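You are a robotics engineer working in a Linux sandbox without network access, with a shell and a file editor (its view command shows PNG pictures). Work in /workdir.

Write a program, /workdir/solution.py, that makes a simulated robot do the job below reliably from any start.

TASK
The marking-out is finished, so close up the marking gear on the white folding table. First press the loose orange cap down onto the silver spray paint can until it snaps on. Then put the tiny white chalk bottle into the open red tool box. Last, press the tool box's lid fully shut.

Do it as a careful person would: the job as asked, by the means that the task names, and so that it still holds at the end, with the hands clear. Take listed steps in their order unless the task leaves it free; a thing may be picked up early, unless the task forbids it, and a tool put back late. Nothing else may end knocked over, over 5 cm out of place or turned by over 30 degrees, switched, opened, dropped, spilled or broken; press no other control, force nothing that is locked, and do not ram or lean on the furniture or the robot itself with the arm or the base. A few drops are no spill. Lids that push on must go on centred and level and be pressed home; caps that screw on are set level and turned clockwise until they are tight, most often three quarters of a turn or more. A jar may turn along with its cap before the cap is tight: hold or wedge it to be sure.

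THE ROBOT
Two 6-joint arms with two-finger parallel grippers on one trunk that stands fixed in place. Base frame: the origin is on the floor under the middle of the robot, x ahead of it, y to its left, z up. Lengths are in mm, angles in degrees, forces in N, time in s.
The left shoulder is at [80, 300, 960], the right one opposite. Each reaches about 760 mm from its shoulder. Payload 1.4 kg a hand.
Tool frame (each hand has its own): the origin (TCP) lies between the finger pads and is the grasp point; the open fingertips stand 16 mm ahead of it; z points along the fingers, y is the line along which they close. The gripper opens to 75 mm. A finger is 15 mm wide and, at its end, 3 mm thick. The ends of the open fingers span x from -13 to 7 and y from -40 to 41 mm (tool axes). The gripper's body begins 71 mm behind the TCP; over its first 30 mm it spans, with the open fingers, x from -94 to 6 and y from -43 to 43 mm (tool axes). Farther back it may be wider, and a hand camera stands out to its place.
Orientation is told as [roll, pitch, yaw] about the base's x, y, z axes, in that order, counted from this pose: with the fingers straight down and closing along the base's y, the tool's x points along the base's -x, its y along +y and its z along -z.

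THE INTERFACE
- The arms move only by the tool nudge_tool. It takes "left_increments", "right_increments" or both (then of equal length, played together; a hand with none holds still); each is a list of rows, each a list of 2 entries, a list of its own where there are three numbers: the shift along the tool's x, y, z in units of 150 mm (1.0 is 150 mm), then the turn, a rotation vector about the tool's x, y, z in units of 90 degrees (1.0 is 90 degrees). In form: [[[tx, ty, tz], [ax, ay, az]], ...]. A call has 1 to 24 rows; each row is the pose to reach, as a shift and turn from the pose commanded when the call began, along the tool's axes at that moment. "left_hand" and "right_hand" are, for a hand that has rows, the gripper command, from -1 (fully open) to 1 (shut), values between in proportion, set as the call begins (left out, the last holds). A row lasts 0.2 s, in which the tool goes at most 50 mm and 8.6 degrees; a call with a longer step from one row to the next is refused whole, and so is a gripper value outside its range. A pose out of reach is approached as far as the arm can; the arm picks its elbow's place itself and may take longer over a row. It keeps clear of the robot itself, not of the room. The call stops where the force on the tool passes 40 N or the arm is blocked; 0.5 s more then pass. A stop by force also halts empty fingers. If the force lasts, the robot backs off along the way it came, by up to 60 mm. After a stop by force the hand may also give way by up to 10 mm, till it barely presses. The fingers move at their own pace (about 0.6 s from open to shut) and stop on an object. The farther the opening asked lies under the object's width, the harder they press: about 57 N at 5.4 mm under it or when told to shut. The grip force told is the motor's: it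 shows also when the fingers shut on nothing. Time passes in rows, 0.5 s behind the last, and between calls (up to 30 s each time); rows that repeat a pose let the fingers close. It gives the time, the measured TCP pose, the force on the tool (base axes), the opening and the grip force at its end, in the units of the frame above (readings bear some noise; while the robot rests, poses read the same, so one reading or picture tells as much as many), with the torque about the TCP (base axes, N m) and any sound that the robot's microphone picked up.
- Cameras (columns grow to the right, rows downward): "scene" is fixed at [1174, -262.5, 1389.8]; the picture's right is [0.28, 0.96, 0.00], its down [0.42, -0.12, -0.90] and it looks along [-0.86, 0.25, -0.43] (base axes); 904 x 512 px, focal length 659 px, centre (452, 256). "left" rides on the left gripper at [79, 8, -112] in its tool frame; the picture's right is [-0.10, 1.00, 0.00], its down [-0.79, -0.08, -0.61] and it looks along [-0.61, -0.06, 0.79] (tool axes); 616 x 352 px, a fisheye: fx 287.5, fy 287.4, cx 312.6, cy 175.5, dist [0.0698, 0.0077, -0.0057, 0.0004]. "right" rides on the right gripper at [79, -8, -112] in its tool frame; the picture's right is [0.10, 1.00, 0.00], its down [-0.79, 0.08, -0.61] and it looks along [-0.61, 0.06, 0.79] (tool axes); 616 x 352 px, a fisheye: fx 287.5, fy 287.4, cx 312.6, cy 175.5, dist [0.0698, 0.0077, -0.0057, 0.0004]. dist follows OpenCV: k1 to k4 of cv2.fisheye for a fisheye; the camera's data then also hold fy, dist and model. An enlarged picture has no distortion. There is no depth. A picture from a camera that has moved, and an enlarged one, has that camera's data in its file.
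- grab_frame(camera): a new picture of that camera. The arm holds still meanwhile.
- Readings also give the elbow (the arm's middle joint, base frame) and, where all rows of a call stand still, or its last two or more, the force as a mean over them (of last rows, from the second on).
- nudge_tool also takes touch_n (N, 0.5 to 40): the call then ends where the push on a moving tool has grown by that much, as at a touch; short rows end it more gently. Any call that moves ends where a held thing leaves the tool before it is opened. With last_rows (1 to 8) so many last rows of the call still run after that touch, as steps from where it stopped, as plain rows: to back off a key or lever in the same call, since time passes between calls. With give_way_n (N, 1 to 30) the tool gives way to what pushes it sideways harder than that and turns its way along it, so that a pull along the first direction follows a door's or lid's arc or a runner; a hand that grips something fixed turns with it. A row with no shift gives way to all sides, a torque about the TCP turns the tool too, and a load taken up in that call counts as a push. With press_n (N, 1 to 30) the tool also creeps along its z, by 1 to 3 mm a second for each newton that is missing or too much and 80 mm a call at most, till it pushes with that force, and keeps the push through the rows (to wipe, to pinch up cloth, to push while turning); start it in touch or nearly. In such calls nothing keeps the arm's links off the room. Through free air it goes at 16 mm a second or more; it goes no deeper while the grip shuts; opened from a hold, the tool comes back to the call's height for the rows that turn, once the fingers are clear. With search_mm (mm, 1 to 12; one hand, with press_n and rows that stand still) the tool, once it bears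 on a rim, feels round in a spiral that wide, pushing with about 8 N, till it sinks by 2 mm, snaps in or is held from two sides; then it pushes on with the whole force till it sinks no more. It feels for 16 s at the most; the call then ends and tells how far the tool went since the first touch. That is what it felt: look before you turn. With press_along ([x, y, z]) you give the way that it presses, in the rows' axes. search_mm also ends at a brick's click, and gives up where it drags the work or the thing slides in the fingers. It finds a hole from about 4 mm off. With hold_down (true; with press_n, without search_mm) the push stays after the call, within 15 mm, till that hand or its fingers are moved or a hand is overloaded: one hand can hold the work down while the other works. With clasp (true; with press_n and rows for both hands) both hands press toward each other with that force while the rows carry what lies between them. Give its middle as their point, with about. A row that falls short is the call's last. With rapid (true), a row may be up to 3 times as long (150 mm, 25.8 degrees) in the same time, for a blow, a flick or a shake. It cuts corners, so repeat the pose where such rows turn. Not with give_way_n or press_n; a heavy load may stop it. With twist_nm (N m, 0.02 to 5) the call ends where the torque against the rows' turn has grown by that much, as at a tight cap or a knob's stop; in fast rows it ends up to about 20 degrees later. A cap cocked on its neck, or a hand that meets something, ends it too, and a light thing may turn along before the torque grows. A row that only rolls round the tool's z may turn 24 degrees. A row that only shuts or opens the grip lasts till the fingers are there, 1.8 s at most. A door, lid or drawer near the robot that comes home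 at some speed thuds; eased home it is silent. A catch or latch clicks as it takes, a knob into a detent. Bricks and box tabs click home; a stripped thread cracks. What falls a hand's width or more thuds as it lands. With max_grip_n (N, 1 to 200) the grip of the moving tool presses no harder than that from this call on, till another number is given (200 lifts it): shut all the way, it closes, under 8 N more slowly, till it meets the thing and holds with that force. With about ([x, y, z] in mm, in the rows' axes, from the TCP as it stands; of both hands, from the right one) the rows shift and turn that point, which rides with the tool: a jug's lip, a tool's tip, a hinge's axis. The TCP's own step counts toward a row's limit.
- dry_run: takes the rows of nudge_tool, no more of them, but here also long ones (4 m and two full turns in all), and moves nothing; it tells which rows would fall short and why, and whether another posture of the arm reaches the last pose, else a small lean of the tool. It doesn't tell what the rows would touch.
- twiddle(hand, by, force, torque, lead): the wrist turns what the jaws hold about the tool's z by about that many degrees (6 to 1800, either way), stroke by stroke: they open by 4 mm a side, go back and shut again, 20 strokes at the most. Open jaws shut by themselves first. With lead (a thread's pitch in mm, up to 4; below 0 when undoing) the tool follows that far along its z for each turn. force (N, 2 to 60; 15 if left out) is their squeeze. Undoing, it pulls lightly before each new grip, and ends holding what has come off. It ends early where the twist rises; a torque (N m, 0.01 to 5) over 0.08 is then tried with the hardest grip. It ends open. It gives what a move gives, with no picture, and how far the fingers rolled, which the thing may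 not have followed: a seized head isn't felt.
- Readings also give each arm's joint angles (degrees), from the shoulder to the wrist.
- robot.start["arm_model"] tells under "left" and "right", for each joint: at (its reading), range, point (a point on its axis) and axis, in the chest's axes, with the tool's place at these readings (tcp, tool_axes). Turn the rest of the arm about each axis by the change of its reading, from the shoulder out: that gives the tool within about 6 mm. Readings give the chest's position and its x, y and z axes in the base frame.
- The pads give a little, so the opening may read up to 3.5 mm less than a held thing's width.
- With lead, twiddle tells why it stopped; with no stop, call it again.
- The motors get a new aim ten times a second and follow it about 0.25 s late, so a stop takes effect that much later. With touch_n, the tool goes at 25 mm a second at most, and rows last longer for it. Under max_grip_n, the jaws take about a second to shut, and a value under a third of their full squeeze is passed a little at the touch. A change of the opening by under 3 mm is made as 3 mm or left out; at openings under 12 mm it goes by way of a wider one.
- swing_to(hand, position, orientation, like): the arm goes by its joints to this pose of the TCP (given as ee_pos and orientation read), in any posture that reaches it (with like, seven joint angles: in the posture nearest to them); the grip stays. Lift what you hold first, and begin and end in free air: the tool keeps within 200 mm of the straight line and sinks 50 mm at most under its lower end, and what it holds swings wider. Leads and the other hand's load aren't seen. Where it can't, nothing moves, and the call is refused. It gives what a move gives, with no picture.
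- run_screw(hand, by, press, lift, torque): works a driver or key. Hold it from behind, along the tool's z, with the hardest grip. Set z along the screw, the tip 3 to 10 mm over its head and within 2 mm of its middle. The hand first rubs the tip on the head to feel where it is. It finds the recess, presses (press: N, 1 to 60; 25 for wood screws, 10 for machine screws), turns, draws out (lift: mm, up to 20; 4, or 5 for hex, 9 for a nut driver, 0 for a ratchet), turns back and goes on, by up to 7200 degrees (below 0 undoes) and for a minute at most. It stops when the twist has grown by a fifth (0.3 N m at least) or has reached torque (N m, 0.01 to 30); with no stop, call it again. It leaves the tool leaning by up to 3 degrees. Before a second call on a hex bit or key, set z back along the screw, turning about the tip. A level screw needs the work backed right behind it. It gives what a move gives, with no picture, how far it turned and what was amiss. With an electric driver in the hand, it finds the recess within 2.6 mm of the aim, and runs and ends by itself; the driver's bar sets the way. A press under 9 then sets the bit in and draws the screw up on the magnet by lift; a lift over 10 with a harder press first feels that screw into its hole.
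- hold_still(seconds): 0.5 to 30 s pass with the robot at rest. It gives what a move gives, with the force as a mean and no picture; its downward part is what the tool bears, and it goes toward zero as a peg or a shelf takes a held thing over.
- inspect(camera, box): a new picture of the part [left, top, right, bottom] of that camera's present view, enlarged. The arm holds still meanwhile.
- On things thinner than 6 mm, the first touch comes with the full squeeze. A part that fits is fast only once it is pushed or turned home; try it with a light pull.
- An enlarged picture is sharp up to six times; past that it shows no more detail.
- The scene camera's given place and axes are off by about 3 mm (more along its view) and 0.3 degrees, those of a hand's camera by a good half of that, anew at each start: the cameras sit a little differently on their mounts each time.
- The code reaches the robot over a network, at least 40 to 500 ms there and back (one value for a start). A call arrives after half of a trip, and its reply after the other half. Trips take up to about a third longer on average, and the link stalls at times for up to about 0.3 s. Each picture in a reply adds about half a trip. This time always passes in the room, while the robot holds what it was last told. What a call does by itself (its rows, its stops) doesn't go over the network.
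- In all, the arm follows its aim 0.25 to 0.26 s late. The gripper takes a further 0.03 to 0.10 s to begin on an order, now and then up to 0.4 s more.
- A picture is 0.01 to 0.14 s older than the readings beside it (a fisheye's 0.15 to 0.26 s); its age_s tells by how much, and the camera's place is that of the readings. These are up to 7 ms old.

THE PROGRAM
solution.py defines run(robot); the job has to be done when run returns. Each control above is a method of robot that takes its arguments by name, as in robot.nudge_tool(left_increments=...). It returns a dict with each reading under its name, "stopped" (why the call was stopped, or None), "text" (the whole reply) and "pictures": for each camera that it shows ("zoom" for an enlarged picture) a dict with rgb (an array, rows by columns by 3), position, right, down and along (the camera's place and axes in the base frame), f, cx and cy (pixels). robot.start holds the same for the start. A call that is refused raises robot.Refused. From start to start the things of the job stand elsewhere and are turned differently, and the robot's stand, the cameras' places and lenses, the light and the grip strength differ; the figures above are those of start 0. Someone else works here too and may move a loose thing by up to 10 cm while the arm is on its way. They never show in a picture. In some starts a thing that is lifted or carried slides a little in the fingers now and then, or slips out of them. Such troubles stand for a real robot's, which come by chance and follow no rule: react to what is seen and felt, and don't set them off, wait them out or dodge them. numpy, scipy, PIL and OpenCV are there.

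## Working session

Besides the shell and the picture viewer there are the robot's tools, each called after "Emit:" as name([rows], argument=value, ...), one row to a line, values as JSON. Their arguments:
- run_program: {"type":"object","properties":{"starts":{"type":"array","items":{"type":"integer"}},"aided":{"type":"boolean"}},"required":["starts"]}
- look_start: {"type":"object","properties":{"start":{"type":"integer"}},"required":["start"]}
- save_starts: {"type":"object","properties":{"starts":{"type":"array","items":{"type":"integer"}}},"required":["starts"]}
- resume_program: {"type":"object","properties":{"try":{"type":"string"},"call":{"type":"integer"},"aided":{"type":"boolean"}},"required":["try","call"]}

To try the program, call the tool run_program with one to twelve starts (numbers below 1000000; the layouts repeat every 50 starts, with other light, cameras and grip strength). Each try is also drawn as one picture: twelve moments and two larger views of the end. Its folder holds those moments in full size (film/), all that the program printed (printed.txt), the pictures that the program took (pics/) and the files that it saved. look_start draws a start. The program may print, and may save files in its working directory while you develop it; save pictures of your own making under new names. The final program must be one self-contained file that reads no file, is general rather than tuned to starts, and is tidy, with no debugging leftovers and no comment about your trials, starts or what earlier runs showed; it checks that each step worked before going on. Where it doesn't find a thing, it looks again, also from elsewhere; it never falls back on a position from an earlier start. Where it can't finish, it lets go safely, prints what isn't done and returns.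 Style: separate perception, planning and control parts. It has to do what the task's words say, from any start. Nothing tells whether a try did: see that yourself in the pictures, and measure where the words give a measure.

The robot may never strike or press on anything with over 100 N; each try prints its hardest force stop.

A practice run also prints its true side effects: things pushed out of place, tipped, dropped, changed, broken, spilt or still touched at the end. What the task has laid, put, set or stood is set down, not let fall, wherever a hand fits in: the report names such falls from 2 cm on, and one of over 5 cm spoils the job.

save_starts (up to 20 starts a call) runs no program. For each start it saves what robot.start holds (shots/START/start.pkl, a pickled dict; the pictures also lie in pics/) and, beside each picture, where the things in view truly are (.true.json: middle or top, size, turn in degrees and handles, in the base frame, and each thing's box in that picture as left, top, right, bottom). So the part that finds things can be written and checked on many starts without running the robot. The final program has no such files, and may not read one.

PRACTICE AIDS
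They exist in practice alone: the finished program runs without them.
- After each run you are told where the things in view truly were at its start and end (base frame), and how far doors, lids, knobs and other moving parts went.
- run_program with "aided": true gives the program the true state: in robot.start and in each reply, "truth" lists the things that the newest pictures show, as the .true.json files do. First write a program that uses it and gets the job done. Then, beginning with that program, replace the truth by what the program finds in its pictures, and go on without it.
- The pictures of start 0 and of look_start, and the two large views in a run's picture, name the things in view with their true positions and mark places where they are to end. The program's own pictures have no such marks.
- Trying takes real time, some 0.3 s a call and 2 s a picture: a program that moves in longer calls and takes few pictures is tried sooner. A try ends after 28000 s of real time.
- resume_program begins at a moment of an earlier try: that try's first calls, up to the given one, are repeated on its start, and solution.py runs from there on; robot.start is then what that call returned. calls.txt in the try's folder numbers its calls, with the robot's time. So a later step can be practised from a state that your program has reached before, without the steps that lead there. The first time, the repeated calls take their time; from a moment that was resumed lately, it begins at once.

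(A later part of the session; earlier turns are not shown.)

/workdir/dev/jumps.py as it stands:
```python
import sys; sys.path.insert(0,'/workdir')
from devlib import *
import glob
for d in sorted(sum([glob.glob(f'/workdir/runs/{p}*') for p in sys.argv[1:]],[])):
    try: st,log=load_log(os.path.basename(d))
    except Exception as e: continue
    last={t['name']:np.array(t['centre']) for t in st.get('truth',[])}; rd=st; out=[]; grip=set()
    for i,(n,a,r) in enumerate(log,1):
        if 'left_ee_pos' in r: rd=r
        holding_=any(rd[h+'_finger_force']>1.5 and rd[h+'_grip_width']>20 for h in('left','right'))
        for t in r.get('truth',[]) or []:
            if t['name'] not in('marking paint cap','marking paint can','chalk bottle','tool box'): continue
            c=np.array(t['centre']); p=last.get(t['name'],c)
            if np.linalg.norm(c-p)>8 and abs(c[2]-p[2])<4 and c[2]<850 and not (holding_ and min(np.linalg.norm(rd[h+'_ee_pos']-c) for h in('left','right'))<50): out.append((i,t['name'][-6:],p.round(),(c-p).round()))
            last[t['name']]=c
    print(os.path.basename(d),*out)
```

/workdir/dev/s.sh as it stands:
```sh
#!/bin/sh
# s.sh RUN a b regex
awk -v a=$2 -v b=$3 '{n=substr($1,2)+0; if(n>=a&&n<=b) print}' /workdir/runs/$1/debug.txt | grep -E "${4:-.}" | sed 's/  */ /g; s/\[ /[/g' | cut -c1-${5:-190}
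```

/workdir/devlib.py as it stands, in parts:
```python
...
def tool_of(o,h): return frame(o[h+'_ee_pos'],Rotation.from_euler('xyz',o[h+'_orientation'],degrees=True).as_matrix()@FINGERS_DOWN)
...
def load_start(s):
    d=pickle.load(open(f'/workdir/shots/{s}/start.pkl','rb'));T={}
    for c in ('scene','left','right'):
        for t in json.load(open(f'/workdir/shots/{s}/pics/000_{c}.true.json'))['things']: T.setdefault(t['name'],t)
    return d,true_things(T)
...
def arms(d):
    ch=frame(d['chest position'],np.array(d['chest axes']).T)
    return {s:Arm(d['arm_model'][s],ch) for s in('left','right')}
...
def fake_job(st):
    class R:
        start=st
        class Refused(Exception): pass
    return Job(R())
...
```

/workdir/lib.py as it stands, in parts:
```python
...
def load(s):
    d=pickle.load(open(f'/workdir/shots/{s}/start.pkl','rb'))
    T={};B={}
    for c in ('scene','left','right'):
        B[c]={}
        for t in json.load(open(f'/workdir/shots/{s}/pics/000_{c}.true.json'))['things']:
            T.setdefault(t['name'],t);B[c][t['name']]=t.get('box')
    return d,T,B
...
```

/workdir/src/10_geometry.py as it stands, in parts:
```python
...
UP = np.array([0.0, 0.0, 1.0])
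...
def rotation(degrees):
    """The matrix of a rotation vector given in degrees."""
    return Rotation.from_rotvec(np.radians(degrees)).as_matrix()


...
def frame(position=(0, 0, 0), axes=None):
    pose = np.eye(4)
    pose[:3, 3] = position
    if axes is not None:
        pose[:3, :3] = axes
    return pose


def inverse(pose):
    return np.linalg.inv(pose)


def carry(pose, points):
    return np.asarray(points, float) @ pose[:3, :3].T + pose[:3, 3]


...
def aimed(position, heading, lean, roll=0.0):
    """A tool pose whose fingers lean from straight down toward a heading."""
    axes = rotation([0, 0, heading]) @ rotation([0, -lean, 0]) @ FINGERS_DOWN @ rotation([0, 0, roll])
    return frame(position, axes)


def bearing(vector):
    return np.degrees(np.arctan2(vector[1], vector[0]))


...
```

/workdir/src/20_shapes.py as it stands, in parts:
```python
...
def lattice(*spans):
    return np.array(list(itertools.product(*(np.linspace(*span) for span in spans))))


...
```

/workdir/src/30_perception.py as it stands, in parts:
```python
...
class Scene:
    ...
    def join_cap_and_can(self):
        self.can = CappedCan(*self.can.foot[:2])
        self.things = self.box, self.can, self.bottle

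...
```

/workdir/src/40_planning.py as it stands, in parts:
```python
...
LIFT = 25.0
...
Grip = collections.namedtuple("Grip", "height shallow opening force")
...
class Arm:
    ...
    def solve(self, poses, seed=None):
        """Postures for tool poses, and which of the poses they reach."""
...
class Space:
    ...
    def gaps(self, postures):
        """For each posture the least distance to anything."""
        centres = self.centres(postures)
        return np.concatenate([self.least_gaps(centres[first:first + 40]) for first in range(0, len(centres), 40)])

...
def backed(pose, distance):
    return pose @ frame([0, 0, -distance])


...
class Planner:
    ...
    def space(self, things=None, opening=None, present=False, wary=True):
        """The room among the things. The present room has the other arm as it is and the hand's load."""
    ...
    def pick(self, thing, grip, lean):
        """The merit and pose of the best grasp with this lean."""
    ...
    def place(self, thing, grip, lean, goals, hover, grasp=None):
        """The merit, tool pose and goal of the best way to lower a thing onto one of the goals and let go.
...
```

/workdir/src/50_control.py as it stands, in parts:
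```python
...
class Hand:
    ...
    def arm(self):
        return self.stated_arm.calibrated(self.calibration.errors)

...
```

Emit:
run_program(starts=[1,7,13,14,15,16], aided=true)

```text
start 1: the program ran to its end; ended at 215 s after 151 calls; force stops 0; side effects: none; picture: runs/024_start1/film.png
truly, at the start (base frame, mm): marking paint can middle [352.0, 231.0, 842.0], turned -159.0 degrees; chalk bottle middle [193.0, 17.0, 777.0], turned -71.0 degrees; tool box middle [530.0, 60.0, 801.0], turned -90.0 degrees; tool box lid middle [705.0, 60.0, 957.0], turned to 105.0 degrees (shut 0.0, open 105.0); marking paint cap middle [260.0, 200.0, 768.0], turned 0.0 degrees; white screw carton middle [472.0, -415.0, 875.0], turned -4.0 degrees; delivery note middle [420.0, 440.0, 740.0], its own corners [[346.0, 281.0, 740.0], [552.0, 325.0, 740.0], [494.0, 599.0, 740.0], [288.0, 555.0, 740.0]], 100% lying open; ceiling clip box middle [364.0, -706.0, 752.0], turned 10.0 degrees; power load box middle [485.0, -665.0, 802.0], turned 8.0 degrees; travel mug lid middle [600.0, 565.0, 938.0], turned 0.0 degrees; drive pin box middle [475.0, -675.0, 760.0], turned 52.0 degrees; travel mug middle [600.0, 565.0, 833.0], turned 0.0 degrees
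truly, at the end (base frame, mm): marking paint can middle [352.0, 231.0, 842.0], turned -159.0 degrees; tool box middle [527.0, 78.0, 801.0], turned -98.0 degrees; tool box lid middle [526.0, 78.0, 907.0], turned to -0.0 degrees (shut 0.0, open 105.0); marking paint cap middle [352.0, 231.0, 933.0], turned -29.0 degrees; white screw carton middle [472.0, -415.0, 875.0], turned -4.0 degrees; delivery note middle [420.0, 440.0, 740.0], its own corners [[346.0, 281.0, 740.0], [552.0, 325.0, 740.0], [494.0, 599.0, 740.0], [288.0, 555.0, 740.0]], 100% lying open; travel mug lid middle [600.0, 565.0, 938.0], turned 0.0 degrees
truly, parts that move: tool box lid turns from 0 (shut) to 105 (open) degrees: 105 at the start, -0 to 105 on the way, -0 at the end; orange carton back flap turns from 0 (shut) to 200 (open) degrees: 118 at the start, 118 to 118 on the way, 118 at the end; site radio volume dial turns from 0 (shut) to 120 (open) degrees: 0 at the start, 0 to 0 on the way, 0 at the end; site radio tuning dial turns from 0 (shut) to 180 (open) degrees: 0 at the start, 0 to 0 on the way, 0 at the end

start 7: the program ran to its end; ended at 259 s after 144 calls; force stops 0; side effects: none; picture: runs/024_start7/film.png
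truly, at the start (base frame, mm): marking paint can middle [357.0, 84.0, 842.0], turned -7.0 degrees; chalk bottle middle [274.0, -35.0, 777.0], turned 82.0 degrees; tool box middle [596.0, -33.0, 801.0], turned -89.0 degrees; tool box lid middle [771.0, -31.0, 957.0], turned to 105.0 degrees (shut 0.0, open 105.0); delivery note middle [420.0, 340.0, 740.0], its own corners [[346.0, 181.0, 740.0], [552.0, 225.0, 740.0], [494.0, 499.0, 740.0], [288.0, 455.0, 740.0]], 100% lying open; travel mug lid middle [600.0, 465.0, 938.0], turned 0.0 degrees; travel mug middle [600.0, 465.0, 833.0], turned 0.0 degrees; marking paint cap middle [260.0, 100.0, 768.0], turned 0.0 degrees; white screw carton middle [472.0, -515.0, 875.0], turned -4.0 degrees; site radio volume dial middle [814.0, -217.0, 838.0], turned to 0.0 degrees (shut 0.0, open 120.0); anchor box middle [810.0, 220.0, 777.0], turned -12.0 degrees; folding plan table middle [578.0, 667.0, 370.0], turned 0.0 degrees; orange carton back flap middle [744.0, -490.0, 918.0], turned to 118.0 degrees (shut 0.0, open 200.0)
truly, at the end (base frame, mm): marking paint can middle [357.0, 84.0, 842.0], turned -7.0 degrees; tool box middle [594.0, -33.0, 801.0], turned -90.0 degrees; tool box lid middle [593.0, -33.0, 907.0], turned to -0.0 degrees (shut 0.0, open 105.0); marking paint cap middle [357.0, 84.0, 933.0], turned -30.0 degrees; white screw carton middle [472.0, -515.0, 875.0], turned -4.0 degrees; delivery note middle [420.0, 340.0, 740.0], its own corners [[346.0, 181.0, 740.0], [552.0, 225.0, 740.0], [494.0, 499.0, 740.0], [288.0, 455.0, 740.0]], 100% lying open; travel mug lid middle [600.0, 465.0, 938.0], turned 0.0 degrees; travel mug middle [600.0, 465.0, 833.0], turned 0.0 degrees
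truly, parts that move: tool box lid turns from 0 (shut) to 105 (open) degrees: 105 at the start, -0 to 105 on the way, -0 at the end; site radio volume dial turns from 0 (shut) to 120 (open) degrees: 0 at the start, 0 to 0 on the way, 0 at the end; orange carton back flap turns from 0 (shut) to 200 (open) degrees: 118 at the start, 118 to 118 on the way, 118 at the end; site radio tuning dial turns from 0 (shut) to 180 (open) degrees: 0 at the start, 0 to 0 on the way, 0 at the end

start 13: the program ran to its end; ended at 214 s after 148 calls; force stops 0; side effects: none; picture: runs/024_start13/film.png
truly, at the start (base frame, mm): marking paint can middle [373.0, 91.0, 842.0], turned 170.0 degrees; chalk bottle middle [271.0, -53.0, 777.0], turned 51.0 degrees; tool box middle [530.0, 10.0, 801.0], turned -90.0 degrees; tool box lid middle [705.0, 10.0, 957.0], turned to 105.0 degrees (shut 0.0, open 105.0); delivery note middle [420.0, 390.0, 740.0], its own corners [[346.0, 231.0, 740.0], [552.0, 275.0, 740.0], [494.0, 549.0, 740.0], [288.0, 505.0, 740.0]], 100% lying open; marking paint cap middle [260.0, 150.0, 768.0], turned 0.0 degrees; white screw carton middle [472.0, -465.0, 875.0], turned -4.0 degrees; travel mug lid middle [600.0, 515.0, 938.0], turned 0.0 degrees; travel mug middle [600.0, 515.0, 833.0], turned 0.0 degrees; orange carton back flap middle [744.0, -440.0, 918.0], turned to 118.0 degrees (shut 0.0, open 200.0); anchor box middle [810.0, 270.0, 777.0], turned -12.0 degrees; site radio volume dial middle [814.0, -167.0, 838.0], turned to 0.0 degrees (shut 0.0, open 120.0); small grey table middle [575.0, -570.0, 370.0], turned 0.0 degrees
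truly, at the end (base frame, mm): marking paint can middle [373.0, 91.0, 842.0], turned 170.0 degrees; tool box middle [529.0, 9.0, 801.0], turned -90.0 degrees; tool box lid middle [528.0, 9.0, 907.0], turned to -0.0 degrees (shut 0.0, open 105.0); marking paint cap middle [373.0, 91.0, 933.0], turned -44.0 degrees; white screw carton middle [472.0, -465.0, 875.0], turned -4.0 degrees; delivery note middle [420.0, 390.0, 740.0], its own corners [[346.0, 231.0, 740.0], [552.0, 275.0, 740.0], [494.0, 549.0, 740.0], [288.0, 505.0, 740.0]], 100% lying open; travel mug lid middle [600.0, 515.0, 938.0], turned 0.0 degrees; travel mug middle [600.0, 515.0, 833.0], turned 0.0 degrees
truly, parts that move: tool box lid turns from 0 (shut) to 105 (open) degrees: 105 at the start, -0 to 105 on the way, -0 at the end; orange carton back flap turns from 0 (shut) to 200 (open) degrees: 118 at the start, 118 to 118 on the way, 118 at the end; site radio volume dial turns from 0 (shut) to 120 (open) degrees: 0 at the start, 0 to 0 on the way, 0 at the end; site radio tuning dial turns from 0 (shut) to 180 (open) degrees: 0 at the start, 0 to 0 on the way, 0 at the end

start 14: the program ran to its end; ended at 198 s after 149 calls; force stops 0; side effects: none; picture: runs/024_start14/film.png
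truly, at the start (base frame, mm): marking paint can middle [406.0, 48.0, 842.0], turned 39.0 degrees; chalk bottle middle [433.0, -54.0, 777.0], turned -133.0 degrees; tool box middle [580.0, -90.0, 801.0], turned -90.0 degrees; tool box lid middle [755.0, -90.0, 957.0], turned to 105.0 degrees (shut 0.0, open 105.0); delivery note middle [470.0, 290.0, 740.0], its own corners [[396.0, 131.0, 740.0], [602.0, 175.0, 740.0], [544.0, 449.0, 740.0], [338.0, 405.0, 740.0]], 100% lying open; screw box middle [462.0, -510.0, 775.0], turned -4.0 degrees; travel mug lid middle [650.0, 415.0, 938.0], turned 0.0 degrees; marking paint cap middle [310.0, 50.0, 768.0], turned 0.0 degrees; travel mug middle [650.0, 415.0, 833.0], turned 0.0 degrees; white screw carton middle [522.0, -565.0, 875.0], turned -4.0 degrees; screw box middle [580.0, -510.0, 775.0], turned -4.0 degrees; screw box middle [462.0, -630.0, 775.0], turned -4.0 degrees; screw box middle [580.0, -630.0, 775.0], turned -4.0 degrees; folding plan table middle [628.0, 617.0, 370.0], turned 0.0 degrees
truly, at the end (base frame, mm): marking paint can middle [406.0, 48.0, 842.0], turned 39.0 degrees; tool box middle [580.0, -90.0, 801.0], turned -90.0 degrees; tool box lid middle [579.0, -90.0, 907.0], turned to -0.0 degrees (shut 0.0, open 105.0); marking paint cap middle [406.0, 48.0, 933.0], turned -12.0 degrees; delivery note middle [470.0, 290.0, 740.0], its own corners [[396.0, 131.0, 740.0], [602.0, 175.0, 740.0], [544.0, 449.0, 740.0], [338.0, 405.0, 740.0]], 100% lying open; screw box middle [462.0, -510.0, 775.0], turned -4.0 degrees; white screw carton middle [522.0, -565.0, 875.0], turned -4.0 degrees; travel mug lid middle [650.0, 415.0, 938.0], turned 0.0 degrees
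truly, parts that move: tool box lid turns from 0 (shut) to 105 (open) degrees: 105 at the start, -0 to 105 on the way, -0 at the end; site radio tuning dial turns from 0 (shut) to 180 (open) degrees: 0 at the start, 0 to 0 on the way, 0 at the end; orange carton back flap turns from 0 (shut) to 200 (open) degrees: 118 at the start, 118 to 118 on the way, 118 at the end; site radio volume dial turns from 0 (shut) to 120 (open) degrees: 0 at the start, 0 to 0 on the way, 0 at the end

start 15: the program ran to its end; ended at 252 s after 154 calls; force stops 0; side effects: none; picture: runs/024_start15/film.png
truly, at the start (base frame, mm): marking paint can middle [360.0, 70.0, 842.0], turned 0.0 degrees; chalk bottle middle [369.0, -26.0, 777.0], turned -34.0 degrees; tool box middle [530.0, -90.0, 801.0], turned -90.0 degrees; tool box lid middle [705.0, -90.0, 957.0], turned to 105.0 degrees (shut 0.0, open 105.0); delivery note middle [420.0, 290.0, 740.0], its own corners [[346.0, 131.0, 740.0], [552.0, 175.0, 740.0], [494.0, 449.0, 740.0], [288.0, 405.0, 740.0]], 100% lying open; travel mug lid middle [600.0, 415.0, 938.0], turned 0.0 degrees; travel mug middle [600.0, 415.0, 833.0], turned 0.0 degrees; white screw carton middle [472.0, -565.0, 875.0], turned -4.0 degrees; marking paint cap middle [260.0, 50.0, 768.0], turned 0.0 degrees; folding plan table middle [578.0, 617.0, 370.0], turned 0.0 degrees; orange carton back flap middle [744.0, -540.0, 918.0], turned to 118.0 degrees (shut 0.0, open 200.0); anchor box middle [810.0, 170.0, 777.0], turned -12.0 degrees
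truly, at the end (base frame, mm): marking paint can middle [359.0, 70.0, 842.0], turned 0.0 degrees; tool box middle [529.0, -90.0, 801.0], turned -90.0 degrees; tool box lid middle [528.0, -90.0, 907.0], turned to -0.0 degrees (shut 0.0, open 105.0); marking paint cap middle [359.0, 70.0, 933.0], turned 45.0 degrees; delivery note middle [420.0, 290.0, 740.0], its own corners [[346.0, 131.0, 740.0], [552.0, 175.0, 740.0], [494.0, 449.0, 740.0], [288.0, 405.0, 740.0]], 100% lying open; travel mug lid middle [600.0, 415.0, 938.0], turned 0.0 degrees; white screw carton middle [472.0, -565.0, 875.0], turned -4.0 degrees; travel mug middle [600.0, 415.0, 833.0], turned 0.0 degrees
truly, parts that move: tool box lid turns from 0 (shut) to 105 (open) degrees: 105 at the start, -0 to 105 on the way, -0 at the end; orange carton back flap turns from 0 (shut) to 200 (open) degrees: 118 at the start, 118 to 118 on the way, 118 at the end; site radio tuning dial turns from 0 (shut) to 180 (open) degrees: 0 at the start, 0 to 0 on the way, 0 at the end; site radio volume dial turns from 0 (shut) to 120 (open) degrees: 0 at the start, 0 to 0 on the way, 0 at the end

start 16: the program ran to its end; ended at 252 s after 152 calls; force stops 0; side effects: none; picture: runs/024_start16/film.png
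truly, at the start (base frame, mm): marking paint can middle [448.0, -30.0, 842.0], turned 15.0 degrees; chalk bottle middle [275.0, -149.0, 777.0], turned -134.0 degrees; tool box middle [618.0, -107.0, 801.0], turned -91.0 degrees; tool box lid middle [793.0, -109.0, 957.0], turned to 105.0 degrees (shut 0.0, open 105.0); delivery note middle [470.0, 290.0, 740.0], its own corners [[396.0, 131.0, 740.0], [602.0, 175.0, 740.0], [544.0, 449.0, 740.0], [338.0, 405.0, 740.0]], 100% lying open; travel mug lid middle [650.0, 415.0, 938.0], turned 0.0 degrees; marking paint cap middle [310.0, 50.0, 768.0], turned 0.0 degrees; travel mug middle [650.0, 415.0, 833.0], turned 0.0 degrees; white screw carton middle [522.0, -565.0, 875.0], turned -4.0 degrees; folding plan table middle [628.0, 617.0, 370.0], turned 0.0 degrees
truly, at the end (base frame, mm): marking paint can middle [448.0, -30.0, 842.0], turned 16.0 degrees; tool box middle [616.0, -107.0, 801.0], turned -91.0 degrees; tool box lid middle [615.0, -107.0, 907.0], turned to -0.0 degrees (shut 0.0, open 105.0); marking paint cap middle [448.0, -30.0, 933.0], turned -29.0 degrees; delivery note middle [470.0, 290.0, 740.0], its own corners [[396.0, 131.0, 740.0], [602.0, 175.0, 740.0], [544.0, 449.0, 740.0], [338.0, 405.0, 740.0]], 100% lying open; travel mug lid middle [650.0, 415.0, 938.0], turned 0.0 degrees; white screw carton middle [522.0, -565.0, 875.0], turned -4.0 degrees
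truly, parts that move: tool box lid turns from 0 (shut) to 105 (open) degrees: 105 at the start, -0 to 105 on the way, -0 at the end; orange carton back flap turns from 0 (shut) to 200 (open) degrees: 118 at the start, 118 to 118 on the way, 118 at the end; orange carton right flap turns from 0 (shut) to 200 (open) degrees: 128.1 at the start, 128.1 to 128.1 on the way, 128.1 at the end; site radio tuning dial turns from 0 (shut) to 180 (open) degrees: 0 at the start, 0 to 0 on the way, 0 at the end
```

```bash
cd /workdir && for r in runs/024*; do echo $r; cat $r/printed.txt; done; python dev/lidpull.py 024 2>&1 | tail -40; python dev/jumps.py 024
```

```text
runs/024_start1
runs/024_start13
runs/024_start14
runs/024_start15
runs/024_start16
runs/024_start7
024_start1 114 r w8.3/24.3->5.7/6.3 r164 a110 y-195 | r164 a110 y-196 | r172 a56 y-185 | r163 a52 y-195 lid 66 66 box [-4. 18.  0.] -9.0
024_start13 112 l w5.5/7.0->4.5/5.2 r173 a103 y196 | r173 a103 y197 | r184 a48 y195 | r184 a48 y196 lid 51 50 box [-1.  0.  0.] 0.0
024_start14 117 r w5.4/6.5->4.5/5.2 r182 a102 y-201 | r181 a101 y-200 | r192 a49 y-199 | r191 a48 y-200 lid 51 50 box [0. 0. 0.] 0.0
024_start15 121 r w5.1/6.7->4.7/6.7 r163 a107 y-202 | r161 a107 y-199 | r163 a48 y-199 | r163 a48 y-199 lid 52 52 box [-3.  0.  0.] -1.0
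024_start16 118 r w5.4/5.7->4.5/5.9 r171 a105 y-195 | r171 a105 y-193 | r174 a49 y-196 | r174 a49 y-197 lid 52 52 box [-1.  0.  0.] 0.0
024_start7 110 r w5.4/6.7->4.4/6.5 r155 a106 y-196 | r154 a106 y-196 | r158 a44 y-196 | r158 a44 y-197 lid 50 49 box [-1.  0.  0.] -1.0
024_start1 (119, 'bottle', array([528., 191., 781.]), array([15., 17.,  0.])) (119, 'ol box', array([530.,  60., 801.]), array([-4., 18.,  0.]))
024_start13
024_start14
024_start15
024_start16
024_start7
```

```bash
cd /workdir && dev/s.sh 024_start1 105 160 'plan|EVENT|grip|lid|press|tool box'
```

```text
[109 54s] check tool box [539.4 58. 0.5 105. ] err [9.4 -2. 0. ] 0.79(0.9) 0.80(0.6) 0.75(0.2) 1/0.0 6/0.7 8/0.5
[114 54s] grip right_hand 1.0 8.3 24.3 [692.2, -136.5, 1017.8]
[118 55s] lid [539.4 57.8 0.4 82.4]
[118 56s] check tool box [539.3 57.7 0.4 82.4] err [9.3 -2.3 0. ] 0.74(0.9) 0.77(0.6) 0.82(0.1) 0/0.0 1/0.1 5/0.9
[120 56s] grip right_hand 0.33 24.7 0.1 [536.6, -135.0, 992.8]
[121 56s] EVENT click None
[126 57s] lid [533.5 78.1 -7.8 -0.3]
[126 58s] check tool box [533.5 78.4 -7.8 -0.3] err [6.5 0.4 0. ] 0.65(0.8) 0.80(0.8) 0.69(0.2) 0/0.0 1/0.3 2/0.2
[126 58s] plan left [37.0, 36.3] [450.8 29.6 938. ] z[0.37, -0.2, -0.91]
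[129 58s] grip left_hand 1.0 0.0 3.1 [253.1, 320.8, 1065.0]
[134 59s] lid [533.6 78.7 -7.8 -0.2]
[134 60s] check tool box [533.5 78.8 -7.8 -0.2] err [6.5 0.8 0. ] 0.67(0.8) 0.83(0.4) 0.91(0.9) 0/0.0 4/0.6 3/0.1
[140 60s] press 2.0 [-1.9 2.7 0.8] snapclick
[141 60s] press 5.0 [-2.6 2.3 0.1] snapclick
[142 60s] press 8.0 [-2.9 1.8 -0.4] snapclick
[143 60s] press 11.0 [-3. 1.6 -1.1] snapclick
[144 60s] press 14.0 [-3. 1.6 -1.9] snapclick
[149 61s] lid [533.8 78.6 -7.8 -0.3]
[149 61s] check tool box [534. 78.7 -7.8 -0.3] err [7. 0.7 0. ] 0.67(0.8) 0.84(0.4) 0.89(0.9) 0/0.0 1/0.2 1/0.1
```

```bash
cd /workdir && cat > /tmp/e1.py <<'E'
import sys; sys.path.insert(0,'/workdir'); sys.path.insert(0,'/workdir/dev')
from devlib import *
for n in (9,2):
    st,T=load_start(n); job=fake_job(st); sc=job.scene
    for t in sc.things: t.state=T[t.name].state.copy()
    sc.lost=set()
    print(n,[ (t.name,t.state[:3].round()) for t in sc.things])
    for hand,pl in job.planners.items():
        for grip in (Grip(42,0,55,15),Grip(66,0,45,15),Grip(66,8,45,15)):
            picks={l:pl.pick(sc.bottle,grip,l)[0] for l in range(-90,91,10)}
            goals=[frame(m) for m in carry(sc.box.pose,lattice((-70,70,5),(-165,165,11),(5,5,1)))]
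            pls={}
            for l in range(-60,81,10):
                m,p,g=pl.place(sc.bottle,grip,l,goals,LIFT)
                if np.isfinite(m): pls[l]=(round(m),carry(inverse(sc.box.pose),g[:3,3])[:2].round().tolist(),round(bearing(p[:3,2])))
            print(hand.side,grip[:2],'pick',{l:round(m) for l,m in picks.items() if np.isfinite(m)},'\n    place',pls,flush=True)
E
OMP_NUM_THREADS=1 python /tmp/e1.py
```

```text
9 [('tool box', array([666., -36., 173.])), ('cap', array([360., 100., 740.])), ('can', array([443.,  15., 740.])), ('bottle', array([397., -60., 740.]))]
left (42, 0) pick {-30: 18, -20: 7, 40: 20, 50: 28, 60: 24} 
    place {}
left (66, 0) pick {-40: 1, -30: 16, 40: 25, 50: 28, 60: 27, 70: 23} 
    place {}
left (66, 8) pick {-30: 16, -20: 6, 40: 25, 50: 27, 60: 26, 70: 25} 
    place {}
right (42, 0) pick {-50: 5, -40: 5, -30: 15, 30: 19, 40: 29, 50: 33, 60: 23} 
    place {}
right (66, 0) pick {-60: 2, -50: 8, -40: 12, -30: 16, 40: 24, 50: 32, 60: 30, 70: 20} 
    place {}
right (66, 8) pick {-50: 8, -40: 12, -30: 17, -20: 9, 40: 27, 50: 33, 60: 30, 70: 22} 
    place {}
2 [('tool box', array([568., -98., 181.])), ('cap', array([260.,  50., 740.])), ('can', array([345.,  56., 740.])), ('bottle', array([ 392., -140.,  740.]))]
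left (42, 0) pick {} 
    place {}
left (66, 0) pick {} 
    place {}
left (66, 8) pick {} 
    place {40: (14, [35.0, -132.0], -90)}
right (42, 0) pick {} 
    place {}
right (66, 0) pick {} 
    place {}
right (66, 8) pick {} 
    place {}
```

```bash
cd /workdir && cat > /tmp/e2.py <<'E'
import sys; sys.path.insert(0,'/workdir'); sys.path.insert(0,'/workdir/dev')
from devlib import *
for n in (9,2):
    st,T=load_start(n); job=fake_job(st); sc=job.scene
    for t in sc.things: t.state=T[t.name].state.copy()
    sc.lost=set()
    print(n, job.hands[0].arm.limits.T, job.hands[0].arm.points)
    for hand,pl in job.planners.items():
      sp=pl.space([sc.box],40,wary=False)
      for h in (42,66,86,106):
        out={}
        for lean in (0,15,30,45,60):
          for roll in (0,180,90,-90):
            spots=carry(sc.box.pose,lattice((-70,70,5),(-165,165,7),(5+h,5+h,1)))
            opt=[(s,hd) for s in spots for hd in range(-120,121,15)]
            poses=np.array([aimed(s,hd,lean,roll) for s,hd in opt])
            q,ok=sp.arm.solve(poses)
            if ok.any():
                g=np.where(ok,sp.gaps(q),-99); i=g.argmax()
                if g[i]>-3: out[lean,roll]=(round(g[i]),carry(inverse(sc.box.pose),opt[i][0])[:2].round().astype(int).tolist(),opt[i][1],int((g>3).sum()))
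        print(hand.side,h,out,flush=True)
E
OMP_NUM_THREADS=1 python /tmp/e2.py
```

```text
9 [[-141.  -81.   24.  -81.   19. -111.]
 [ 166.  111.  168.   81.  161.  111.]] [[  59.8  300.   919.2]
 [  79.8  299.9  960.1]
 [ 198.4  299.2 1195.9]
 [ 440.7  297.9 1125.8]
 [ 480.2  297.8 1051.7]
 [ 440.7  298.2 1016.5]]
left 42 {}
left 66 {}
left 86 {}
left 106 {}
right 42 {}
right 66 {(60, 0): (-1, [0, 110], 75, 0)}
right 86 {(60, 0): (-1, [0, 110], 75, 0)}
right 106 {(15, 0): (-2, [70, 165], 60, 0), (30, 0): (-2, [35, 165], 60, 0), (45, 0): (4, [35, 165], 75, 1), (60, 0): (13, [0, 110], 75, 2)}
2 [[-141.  -81.   24.  -81.   19. -111.]
 [ 166.  111.  168.   81.  161.  111.]] [[  60.1  300.1  919.1]
 [  80.1  299.9  960. ]
 [ 198.9  299.1 1195.8]
 [ 441.   297.5 1125.1]
 [ 480.8  297.2 1051.2]
 [ 441.4  297.7 1015.8]]
left 42 {}
left 66 {(30, -90): (1, [70, -110], -90, 0), (45, 0): (1, [-35, -110], -75, 0), (45, -90): (2, [-35, -55], -60, 0), (60, 0): (0, [-35, -110], -90, 0)}
left 86 {(15, -90): (-1, [35, -110], -60, 0), (30, 0): (1, [35, -165], -90, 0), (30, -90): (1, [70, -110], -90, 0), (45, 0): (11, [-35, -110], -75, 6), (45, 180): (-3, [70, -55], -105, 0), (45, -90): (3, [-35, -55], -60, 2), (60, 0): (1, [35, -110], -90, 0), (60, -90): (1, [35, -55], -75, 0)}
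left 106 {(0, 0): (-1, [70, -110], 75, 0), (0, 180): (-1, [70, -110], -105, 0), (0, -90): (-1, [70, -110], -15, 0), (15, 0): (5, [35, -165], -60, 1), (15, 180): (-1, [70, -110], -105, 0), (15, 90): (2, [0, -165], -30, 0), (15, -90): (7, [35, -110], -15, 1), (30, 0): (10, [35, -165], -90, 4), (30, -90): (9, [35, -110], -75, 6), (45, 0): (14, [-35, -110], -75, 7), (45, 180): (-3, [70, -55], -105, 0), (45, -90): (5, [0, -55], -75, 2), (60, 0): (14, [-35, -110], -75, 7), (60, -90): (14, [35, -55], -90, 5)}
right 42 {(15, 0): (0, [35, 165], 90, 0)}
right 66 {(15, 0): (1, [35, 165], 90, 0), (45, 0): (1, [35, 110], 90, 0)}
right 86 {(0, 0): (3, [35, 110], -105, 1), (0, 180): (3, [35, 110], 75, 1), (0, 90): (3, [35, 110], -15, 1), (0, -90): (2, [35, 165], -15, 0), (15, 0): (5, [35, 110], -30, 6), (15, 90): (5, [35, 110], 60, 1), (15, -90): (0, [-35, 165], 0, 0), (30, 0): (1, [35, 165], 90, 0), (30, 180): (-3, [35, 55], 90, 0), (30, 90): (4, [70, 110], 90, 1), (45, 0): (2, [35, 110], 90, 0)}
right 106 {(0, 0): (10, [35, 110], -90, 14), (0, 180): (10, [35, 110], 90, 11), (0, 90): (10, [35, 110], 0, 8), (0, -90): (10, [35, 165], 15, 8), (15, 0): (14, [35, 110], -60, 42), (15, 180): (8, [35, 110], 90, 4), (15, 90): (8, [0, 110], 45, 18), (15, -90): (9, [0, 165], -15, 5), (30, 0): (13, [35, 110], 90, 27), (30, 180): (0, [35, 55], 90, 0), (30, 90): (8, [35, 110], 75, 7), (30, -90): (-2, [-70, 165], 15, 0), (45, 0): (12, [0, 110], 75, 6), (45, 90): (4, [70, 55], 90, 1), (60, 0): (3, [35, 110], 90, 0)}
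```

```bash
cd /workdir && cat > /tmp/e3.py <<'E'
import sys; sys.path.insert(0,'/workdir'); sys.path.insert(0,'/workdir/dev')
from devlib import *
for n in (9,2):
    T={}
    for c in ('scene','left','right'):
        for t in json.load(open(f'/workdir/shots/{n}/pics/000_{c}.true.json'))['things']: T.setdefault(t['name'],t)
    for k,t in T.items():
        if 'centre' in t and abs(t['centre'][1])<700 and t['centre'][0]<900 and t['centre'][0]>100: print(n,k,t['centre'],t.get('size'),t.get('yaw'))
rng=np.random.default_rng(0)
for n in (9,2):
    st,T=load_start(n); job=fake_job(st); sc=job.scene
    for t in sc.things: t.state=T[t.name].state.copy()
    sc.lost=set()
    for hand,pl in job.planners.items():
     for wary in (True,False):
      sp=pl.space([sc.box],35,wary=wary)
      for h in (72,90,105,118):
        lo=np.array([-82,-178,-180,0,-180]);hi=np.array([82,178,180,95,180])
        X=rng.uniform(lo,hi,(1500,5)); sig=(hi-lo)*.1
        for it in range(12):
            poses=np.array([aimed(carry(sc.box.pose,[x,y,5+h]),hd,l,r) for x,y,hd,l,r in X])
            q,ok=sp.arm.solve(poses); miss=np.linalg.norm(sp.arm.poses(q)[:,:3,3]-poses[:,:3,3],axis=1)
            g=sp.gaps(q)-np.where(ok,0,20+miss)
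            top=np.argsort(-g)[:25]; best=(g[top[0]],X[top[0]],q[top[0]])
            X=np.vstack([X[top],np.clip(np.repeat(X[top],10,0)+rng.normal(0,1,(250,5))*sig,lo,hi)]); sig*=.75
        print(n,hand.side,wary,h,round(best[0]),best[1].round(),best[2].round(),flush=True)
E
OMP_NUM_THREADS=1 python /tmp/e3.py
```

```text
9 marking paint can [443.0, 15.0, 842.0] [66.0, 66.0, 205.0] -1.0
9 chalk bottle [397.0, -60.0, 777.0] [34.0, 34.0, 75.0] -163.0
9 tool box [666.0, -36.0, 801.0] [400.0, 208.0, 123.0] 83.0
9 tool box lid [492.0, -16.0, 957.0] None None
9 delivery note [520.0, 340.0, 740.0] None None
9 marking paint cap [360.0, 100.0, 768.0] [68.0, 66.0, 57.0] 0.0
9 white screw carton [572.0, -515.0, 875.0] [275.0, 310.0, 270.0] -4.0
9 travel mug lid [700.0, 465.0, 938.0] [86.0, 86.0, 26.0] 0.0
9 travel mug [700.0, 465.0, 833.0] [84.0, 82.0, 185.0] 0.0
2 marking paint can [345.0, 56.0, 842.0] [66.0, 66.0, 205.0] -84.0
2 chalk bottle [392.0, -140.0, 777.0] [34.0, 34.0, 75.0] -44.0
2 tool box [568.0, -98.0, 801.0] [400.0, 208.0, 123.0] 91.0
2 tool box lid [393.0, -101.0, 957.0] None None
2 delivery note [420.0, 290.0, 740.0] None None
2 travel mug lid [600.0, 415.0, 938.0] [86.0, 86.0, 26.0] 0.0
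2 travel mug [600.0, 415.0, 833.0] [84.0, 82.0, 185.0] 0.0
2 marking paint cap [260.0, 50.0, 768.0] [68.0, 66.0, 57.0] 0.0
2 screw box [530.0, -510.0, 775.0] [100.0, 75.0, 60.0] -4.0
2 site radio volume dial [814.0, -267.0, 838.0] None None
2 white screw carton [472.0, -565.0, 875.0] [275.0, 310.0, 270.0] -4.0
2 site radio [850.0, -197.0, 782.0] [150.0, 240.0, 85.0] 0.0
2 folding plan table [578.0, 617.0, 370.0] [845.0, 1865.0, 740.0] 0.0
2 mobile phone [830.0, -20.0, 744.0] [73.0, 152.0, 9.0] 75.0
2 site radio tuning dial [886.0, -267.0, 838.0] None None
9 left True 72 -4 [  44. -177.  -61.   51.  -41.] [ 5. 71. 42. 34. 50. -3.]
9 left True 90 -4 [  47. -178.  -67.   55.  -45.] [ 3. 74. 33. 41. 43. -4.]
9 left True 105 8 [  32. -129.  -79.   64.   11.] [  8.  72.  36.  39.  32. -63.]
9 left True 118 14 [  28. -134.  -79.   66.    5.] [  7.  75.  28.  42.  29. -57.]
9 left False 72 -5 [  72. -178.  -58.   47.  -68.] [ 4. 63. 58. 28. 54. 24.]
9 left False 90 -4 [  55. -178.  -64.   58.  -39.] [ 3. 64. 55. 23. 42. -4.]
9 left False 105 8 [  35. -129.  -81.   65.    7.] [  8.  75.  30.  44.  30. -62.]
9 left False 118 14 [  33. -135.  -81.   66.    6.] [  7.  76.  25.  47.  28. -61.]
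9 right True 72 5 [-23. 115.  70.  53. -21.] [  5.  76.  30.  44.  44. -73.]
9 right True 90 7 [ 33. 126.  75.  47.  15.] [  5.  71.  32.  57.  47. -47.]
9 right True 105 10 [-35. 139.  50.  48.   4.] [  5.  71.  31.  40.  58. -30.]
9 right True 118 11 [ 30. 147.  61.  38.  34.] [  5.  70.  25.  61.  60. -16.]
9 right False 72 5 [-35. 114.  66.  54. -21.] [  5.  79.  25.  43.  45. -68.]
9 right False 90 11 [ 35. 125.  82.  52.   1.] [  4.  74.  26.  64.  40. -70.]
9 right False 105 16 [ -6. 125.  68.  57. -10.] [  4.  64.  48.  35.  41. -59.]
9 right False 118 21 [-21. 130.  66.  58.  -7.] [  3.  68.  39.  38.  41. -53.]
2 left True 72 12 [ -43. -118.  -77.   42.   18.] [ 21.  72.  34.  47.  56. -65.]
2 left True 90 18 [ -26. -123.  -80.   43.    1.] [ 21.  71.  31.  53.  54. -53.]
2 left True 105 24 [ -23. -116.  -85.   48.    7.] [ 20.  68.  35.  52.  48. -63.]
2 left True 118 30 [ -10. -118.  -89.   51.   -1.] [ 19.  67.  35.  54.  44. -59.]
2 left False 72 13 [ -48. -119.  -74.   42.   20.] [ 22.  70.  39.  42.  58. -64.]
2 left False 90 19 [   1. -126.  -89.   42.   -0.] [ 21.  67.  39.  55.  51. -61.]
2 left False 105 24 [  -1. -115.  -87.   48.    1.] [ 21.  62.  47.  47.  47. -58.]
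2 left False 118 30 [   7. -118.  -91.   51.   -1.] [ 20.  63.  44.  53.  42. -61.]
2 right True 72 7 [  5. 119.  46.  23.  53.] [ 3. 55. 62. 46. 75. 13.]
2 right True 90 14 [ 43. 126.  81.  34.  18.] [  2.  49.  70.  54.  57. -59.]
2 right True 105 17 [ 22. 118.  56.  28.  59.] [ 2. 49. 67. 47. 68.  8.]
2 right True 118 20 [ 29. 134. -71.  12.   6.] [  7.  52.  55.  70. 102.  85.]
2 right False 72 10 [ 30. 150.  95.  25.   3.] [  3.  56.  58.  66.  65. -89.]
2 right False 90 16 [ 24. 141.  81.  30.  -9.] [  2.  49.  68.  56.  61. -86.]
2 right False 105 16 [ 47. 156.  88.  15.  14.] [  5.  50.  61.  67.  75. -69.]
2 right False 118 26 [ 35. 140.  90.  34.   2.] [  0.  51.  59.  70.  56. -88.]
```

```bash
cd /workdir && cat > /tmp/e4.py <<'E'
import sys; sys.path.insert(0,'/workdir'); sys.path.insert(0,'/workdir/dev')
from devlib import *
rng=np.random.default_rng(0)
for n in (2,):
    st,T=load_start(n); job=fake_job(st); sc=job.scene
    for t in sc.things: t.state=T[t.name].state.copy()
    sc.lost=set(); sc.can.state[0]-=30; sc.join_cap_and_can()
    for hand,pl in job.planners.items():
     for op,sh in ((50,0),(46,10)):
      sp=pl.space([sc.box,sc.can],op)
      for h in (20,42,68):
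       for roll in (0,180):
        lo=np.array([-150,0]);hi=np.array([150,100])
        X=rng.uniform(lo,hi,(800,2)); sig=(hi-lo)*.05
        for it in range(4):
            poses=np.array([backed(aimed(sc.bottle.foot+h*UP,hd,l,roll),sh) for hd,l in X])
            q,ok=sp.arm.solve(poses); miss=np.linalg.norm(sp.arm.poses(q)[:,:3,3]-poses[:,:3,3],axis=1)
            g=sp.gaps(q)-np.where(ok,0,20+miss)
            top=np.argsort(-g)[:10]; best=(g[top[0]],X[top[0]],q[top[0]])
            X=np.vstack([X[top],np.clip(np.repeat(X[top],10,0)+rng.normal(0,1,(100,2))*sig,lo,hi)]); sig*=.5
        print(n,hand.side,op,sh,h,roll,round(best[0]),best[1].round(),best[2].round(),flush=True)
E
OMP_NUM_THREADS=1 python /tmp/e4.py
```

```text
2 left 50 0 20 0 1 [ 1. 55.] [ 63.  59.  79.  10. 137.  50.]
2 left 50 0 20 180 -3 [16. 42.] [ 68.  76.  49.  49. 132. -98.]
2 left 50 0 42 0 6 [ 2. 62.] [ 65.  57.  82.   5. 144.  48.]
2 left 50 0 42 180 -3 [18. 45.] [ 69.  77.  45.  55. 135. -95.]
2 left 50 0 68 0 9 [ 2. 71.] [ 67.  54.  89. -10. 152.  40.]
2 left 50 0 68 180 -2 [21. 61.] [ 71.  89.  25.  69. 151. -87.]
2 left 46 10 20 0 7 [ 1. 55.] [ 64.  58.  79.  12. 138.  52.]
2 left 46 10 20 180 -3 [22. 42.] [ 69.  88.  25.  69. 132. -89.]
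2 left 46 10 42 0 13 [ 2. 61.] [ 66.  55.  83.   7. 144.  49.]
2 left 46 10 42 180 -4 [ 6. 27.] [  65.   62.   63.   45.  116. -111.]
2 left 46 10 68 0 12 [19. 71.] [ 69.  73.  44.  58. 161.  85.]
2 left 46 10 68 180 -4 [11. 17.] [  62.   65.   46.   64.  106. -108.]
2 right 50 0 20 0 1 [ 1. 55.] [ 35.  32. 149. -51. 118.  21.]
2 right 50 0 20 180 -5 [-28.  43.] [  48.   42.  130.   -4.  132. -108.]
2 right 50 0 42 0 6 [ 2. 62.] [ 37.  30. 154. -60. 120.  18.]
2 right 50 0 42 180 -1 [-46.  53.] [ 51.  50. 109.  30. 143. -78.]
2 right 50 0 68 0 9 [ 0. 71.] [ 40.  32. 157. -75. 127.  15.]
2 right 50 0 68 180 5 [-29.  63.] [  52.   43.  132.  -11.  151. -109.]
2 right 46 10 20 0 6 [ 2. 55.] [ 36.  29. 151. -50. 117.  21.]
2 right 46 10 20 180 1 [-27.  44.] [  50.   40.  132.   -4.  132. -108.]
2 right 46 10 42 0 13 [ 1. 61.] [ 38.  27. 155. -57. 122.  20.]
2 right 46 10 42 180 1 [-29.  55.] [  53.   43.  130.   -4.  144. -104.]
2 right 46 10 68 0 12 [-12.  71.] [ 46.  29. 153. -59. 143.  27.]
2 right 46 10 68 180 9 [-33.  63.] [ 54.  44. 125.   7. 153. -95.]
```

View /workdir/shots/2/pics/000_scene.png

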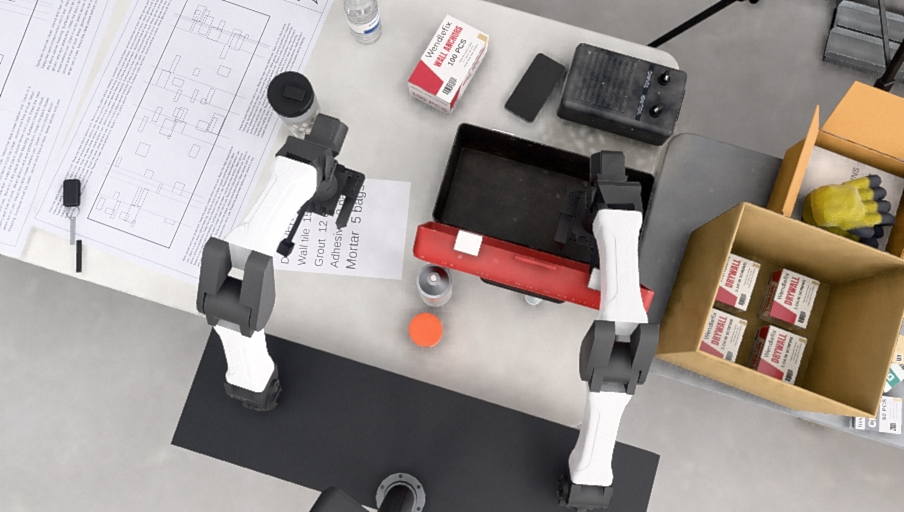

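```bash
cd /workdir && cat > /tmp/e5.py <<'E'
import sys; sys.path.insert(0,'/workdir'); sys.path.insert(0,'/workdir/dev')
from devlib import *
R=[]
for d in sorted(glob.glob('/workdir/runs/02[24]*')):
    st,log=pickle.load(open(d+'/log.pkl','rb')); A=arms(st)
    cmd={h:tool_of(st,h) for h in A}; rows=[]
    for n,a,r in log:
        if n!='nudge_tool': continue
        h='left' if 'left_increments' in a else 'right'; k,(t,w)=a[h+'_increments']
        old=cmd[h]; cmd[h]=cmd[h]@frame(np.array(t)*150,rotation(np.array(w)*90)); P=tool_of(r,h)
        if r['stopped'] or 'out of reach' in r['text']: cmd[h]=P; continue
        if k>=4:
            q=np.array(r[h+'_joint angles'])[A[h].moving]; qc=A[h].solve(cmd[h]@inverse(P)@A[h].poses(q)[0],q)[0][0]; qo=A[h].solve(old@inverse(P)@A[h].poses(q)[0],q)[0][0]
            rows.append(np.r_[P[:3,3]-cmd[h][:3,3],q-qc,np.sign(qc-qo),h=='left'])
    rows=np.array(rows); R.append(rows)
    ok=np.linalg.norm(rows[:,:3],axis=1)<30; rows=rows[ok]
    print(d[-11:],len(rows),'mean',rows[:,:3].mean(0),'sd',rows[:,:3].std(0),'joint mean',rows[:,3:9].mean(0).round(2),'fric',(rows[:,3:9]*rows[:,9:15]).mean(0).round(2),'sd',rows[:,3:9].std(0))
E
OMP_NUM_THREADS=1 python /tmp/e5.py
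```

```text
/022_start1 50 mean [-0.5  0.4  1.2] sd [3.2 2.7 6.2] joint mean [-0.   0.  -0.2  0.4 -0.  -0.1] fric [-0.1 -0.5 -0.5  0.1 -0.4 -0.1] sd [0.4 0.8 1.1 0.7 0.7 0.6]
022_start11 33 mean [-0.1 -0.3 -0.7] sd [2.  2.2 5.5] joint mean [ 0.   0.1 -0.   0.2  0.  -0. ] fric [-0.1 -0.5 -0.4 -0.4 -0.2 -0.1] sd [0.2 0.7 0.8 0.8 0.4 0.3]
022_start12 31 mean [-0.8 -0.8 -1.7] sd [2.3 2.1 4.8] joint mean [0.  0.1 0.2 0.  0.  0.1] fric [-0.1 -0.5 -0.5 -0.2 -0.2 -0.2] sd [0.2 0.6 0.6 0.6 0.4 0.3]
022_start22 46 mean [-0.3  0.4 -0.5] sd [2.4 1.8 5.3] joint mean [ 0.  -0.   0.   0.1  0.1  0. ] fric [-0.1 -0.4 -0.4 -0.2 -0.2 -0.2] sd [0.3 0.6 0.5 0.7 0.4 0.3]
022_start25 32 mean [-0.2 -0.3 -0.6] sd [2.2 1.5 5.8] joint mean [-0.   0.   0.   0.1  0.1 -0. ] fric [-0.1 -0.5 -0.4 -0.3 -0.2 -0.2] sd [0.2 0.7 0.6 0.7 0.4 0.3]
/022_start7 44 mean [ 0.1  0.  -2.8] sd [2.9 2.7 6. ] joint mean [ 0.   0.2  0.2 -0.2  0.  -0.2] fric [-0.1 -0.5 -0.4 -0.3 -0.2 -0.1] sd [0.3 0.7 0.6 0.9 0.4 0.2]
/024_start1 33 mean [-0.6  0.5  1.3] sd [2.9 3.5 6.6] joint mean [-0.  -0.1 -0.1  0.3 -0.  -0.1] fric [-0.2 -0.4 -0.3 -0.2 -0.5 -0.3] sd [0.4 0.8 1.2 0.8 0.9 0.6]
024_start13 34 mean [-0.5 -0.  -2. ] sd [2.2 2.  4.4] joint mean [ 0.   0.2 -0.1  0.2 -0.  -0.1] fric [-0.1 -0.5 -0.3 -0.2 -0.2 -0.1] sd [0.2 0.6 0.6 0.6 0.3 0.3]
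024_start14 33 mean [-0.9 -0.5 -0.6] sd [2.1 1.7 5.2] joint mean [-0.  -0.   0.1  0.2 -0.   0. ] fric [-0.  -0.4 -0.2 -0.1 -0.2 -0.1] sd [0.2 0.6 0.6 0.5 0.4 0.2]
024_start15 33 mean [-0.6 -0.6 -1.4] sd [3.3 1.7 4.6] joint mean [-0.1  0.1  0.1  0.2 -0.  -0. ] fric [-0.1 -0.5 -0.4 -0.2 -0.2 -0.2] sd [0.3 0.6 0.6 0.7 0.4 0.3]
024_start16 33 mean [-0.3 -0.7 -1.7] sd [2.4 1.6 4.9] joint mean [ 0.1  0.1  0.1 -0.  -0.   0.1] fric [-0.1 -0.5 -0.5 -0.5 -0.2 -0.1] sd [0.3 0.7 0.7 0.8 0.3 0.4]
/024_start7 35 mean [-0.4 -0.9 -1.8] sd [1.9 1.9 4.2] joint mean [-0.1  0.1  0.3  0.   0.  -0.1] fric [-0.1 -0.5 -0.3 -0.3 -0.2 -0.1] sd [0.2 0.7 0.9 0.7 0.4 0.3]
```

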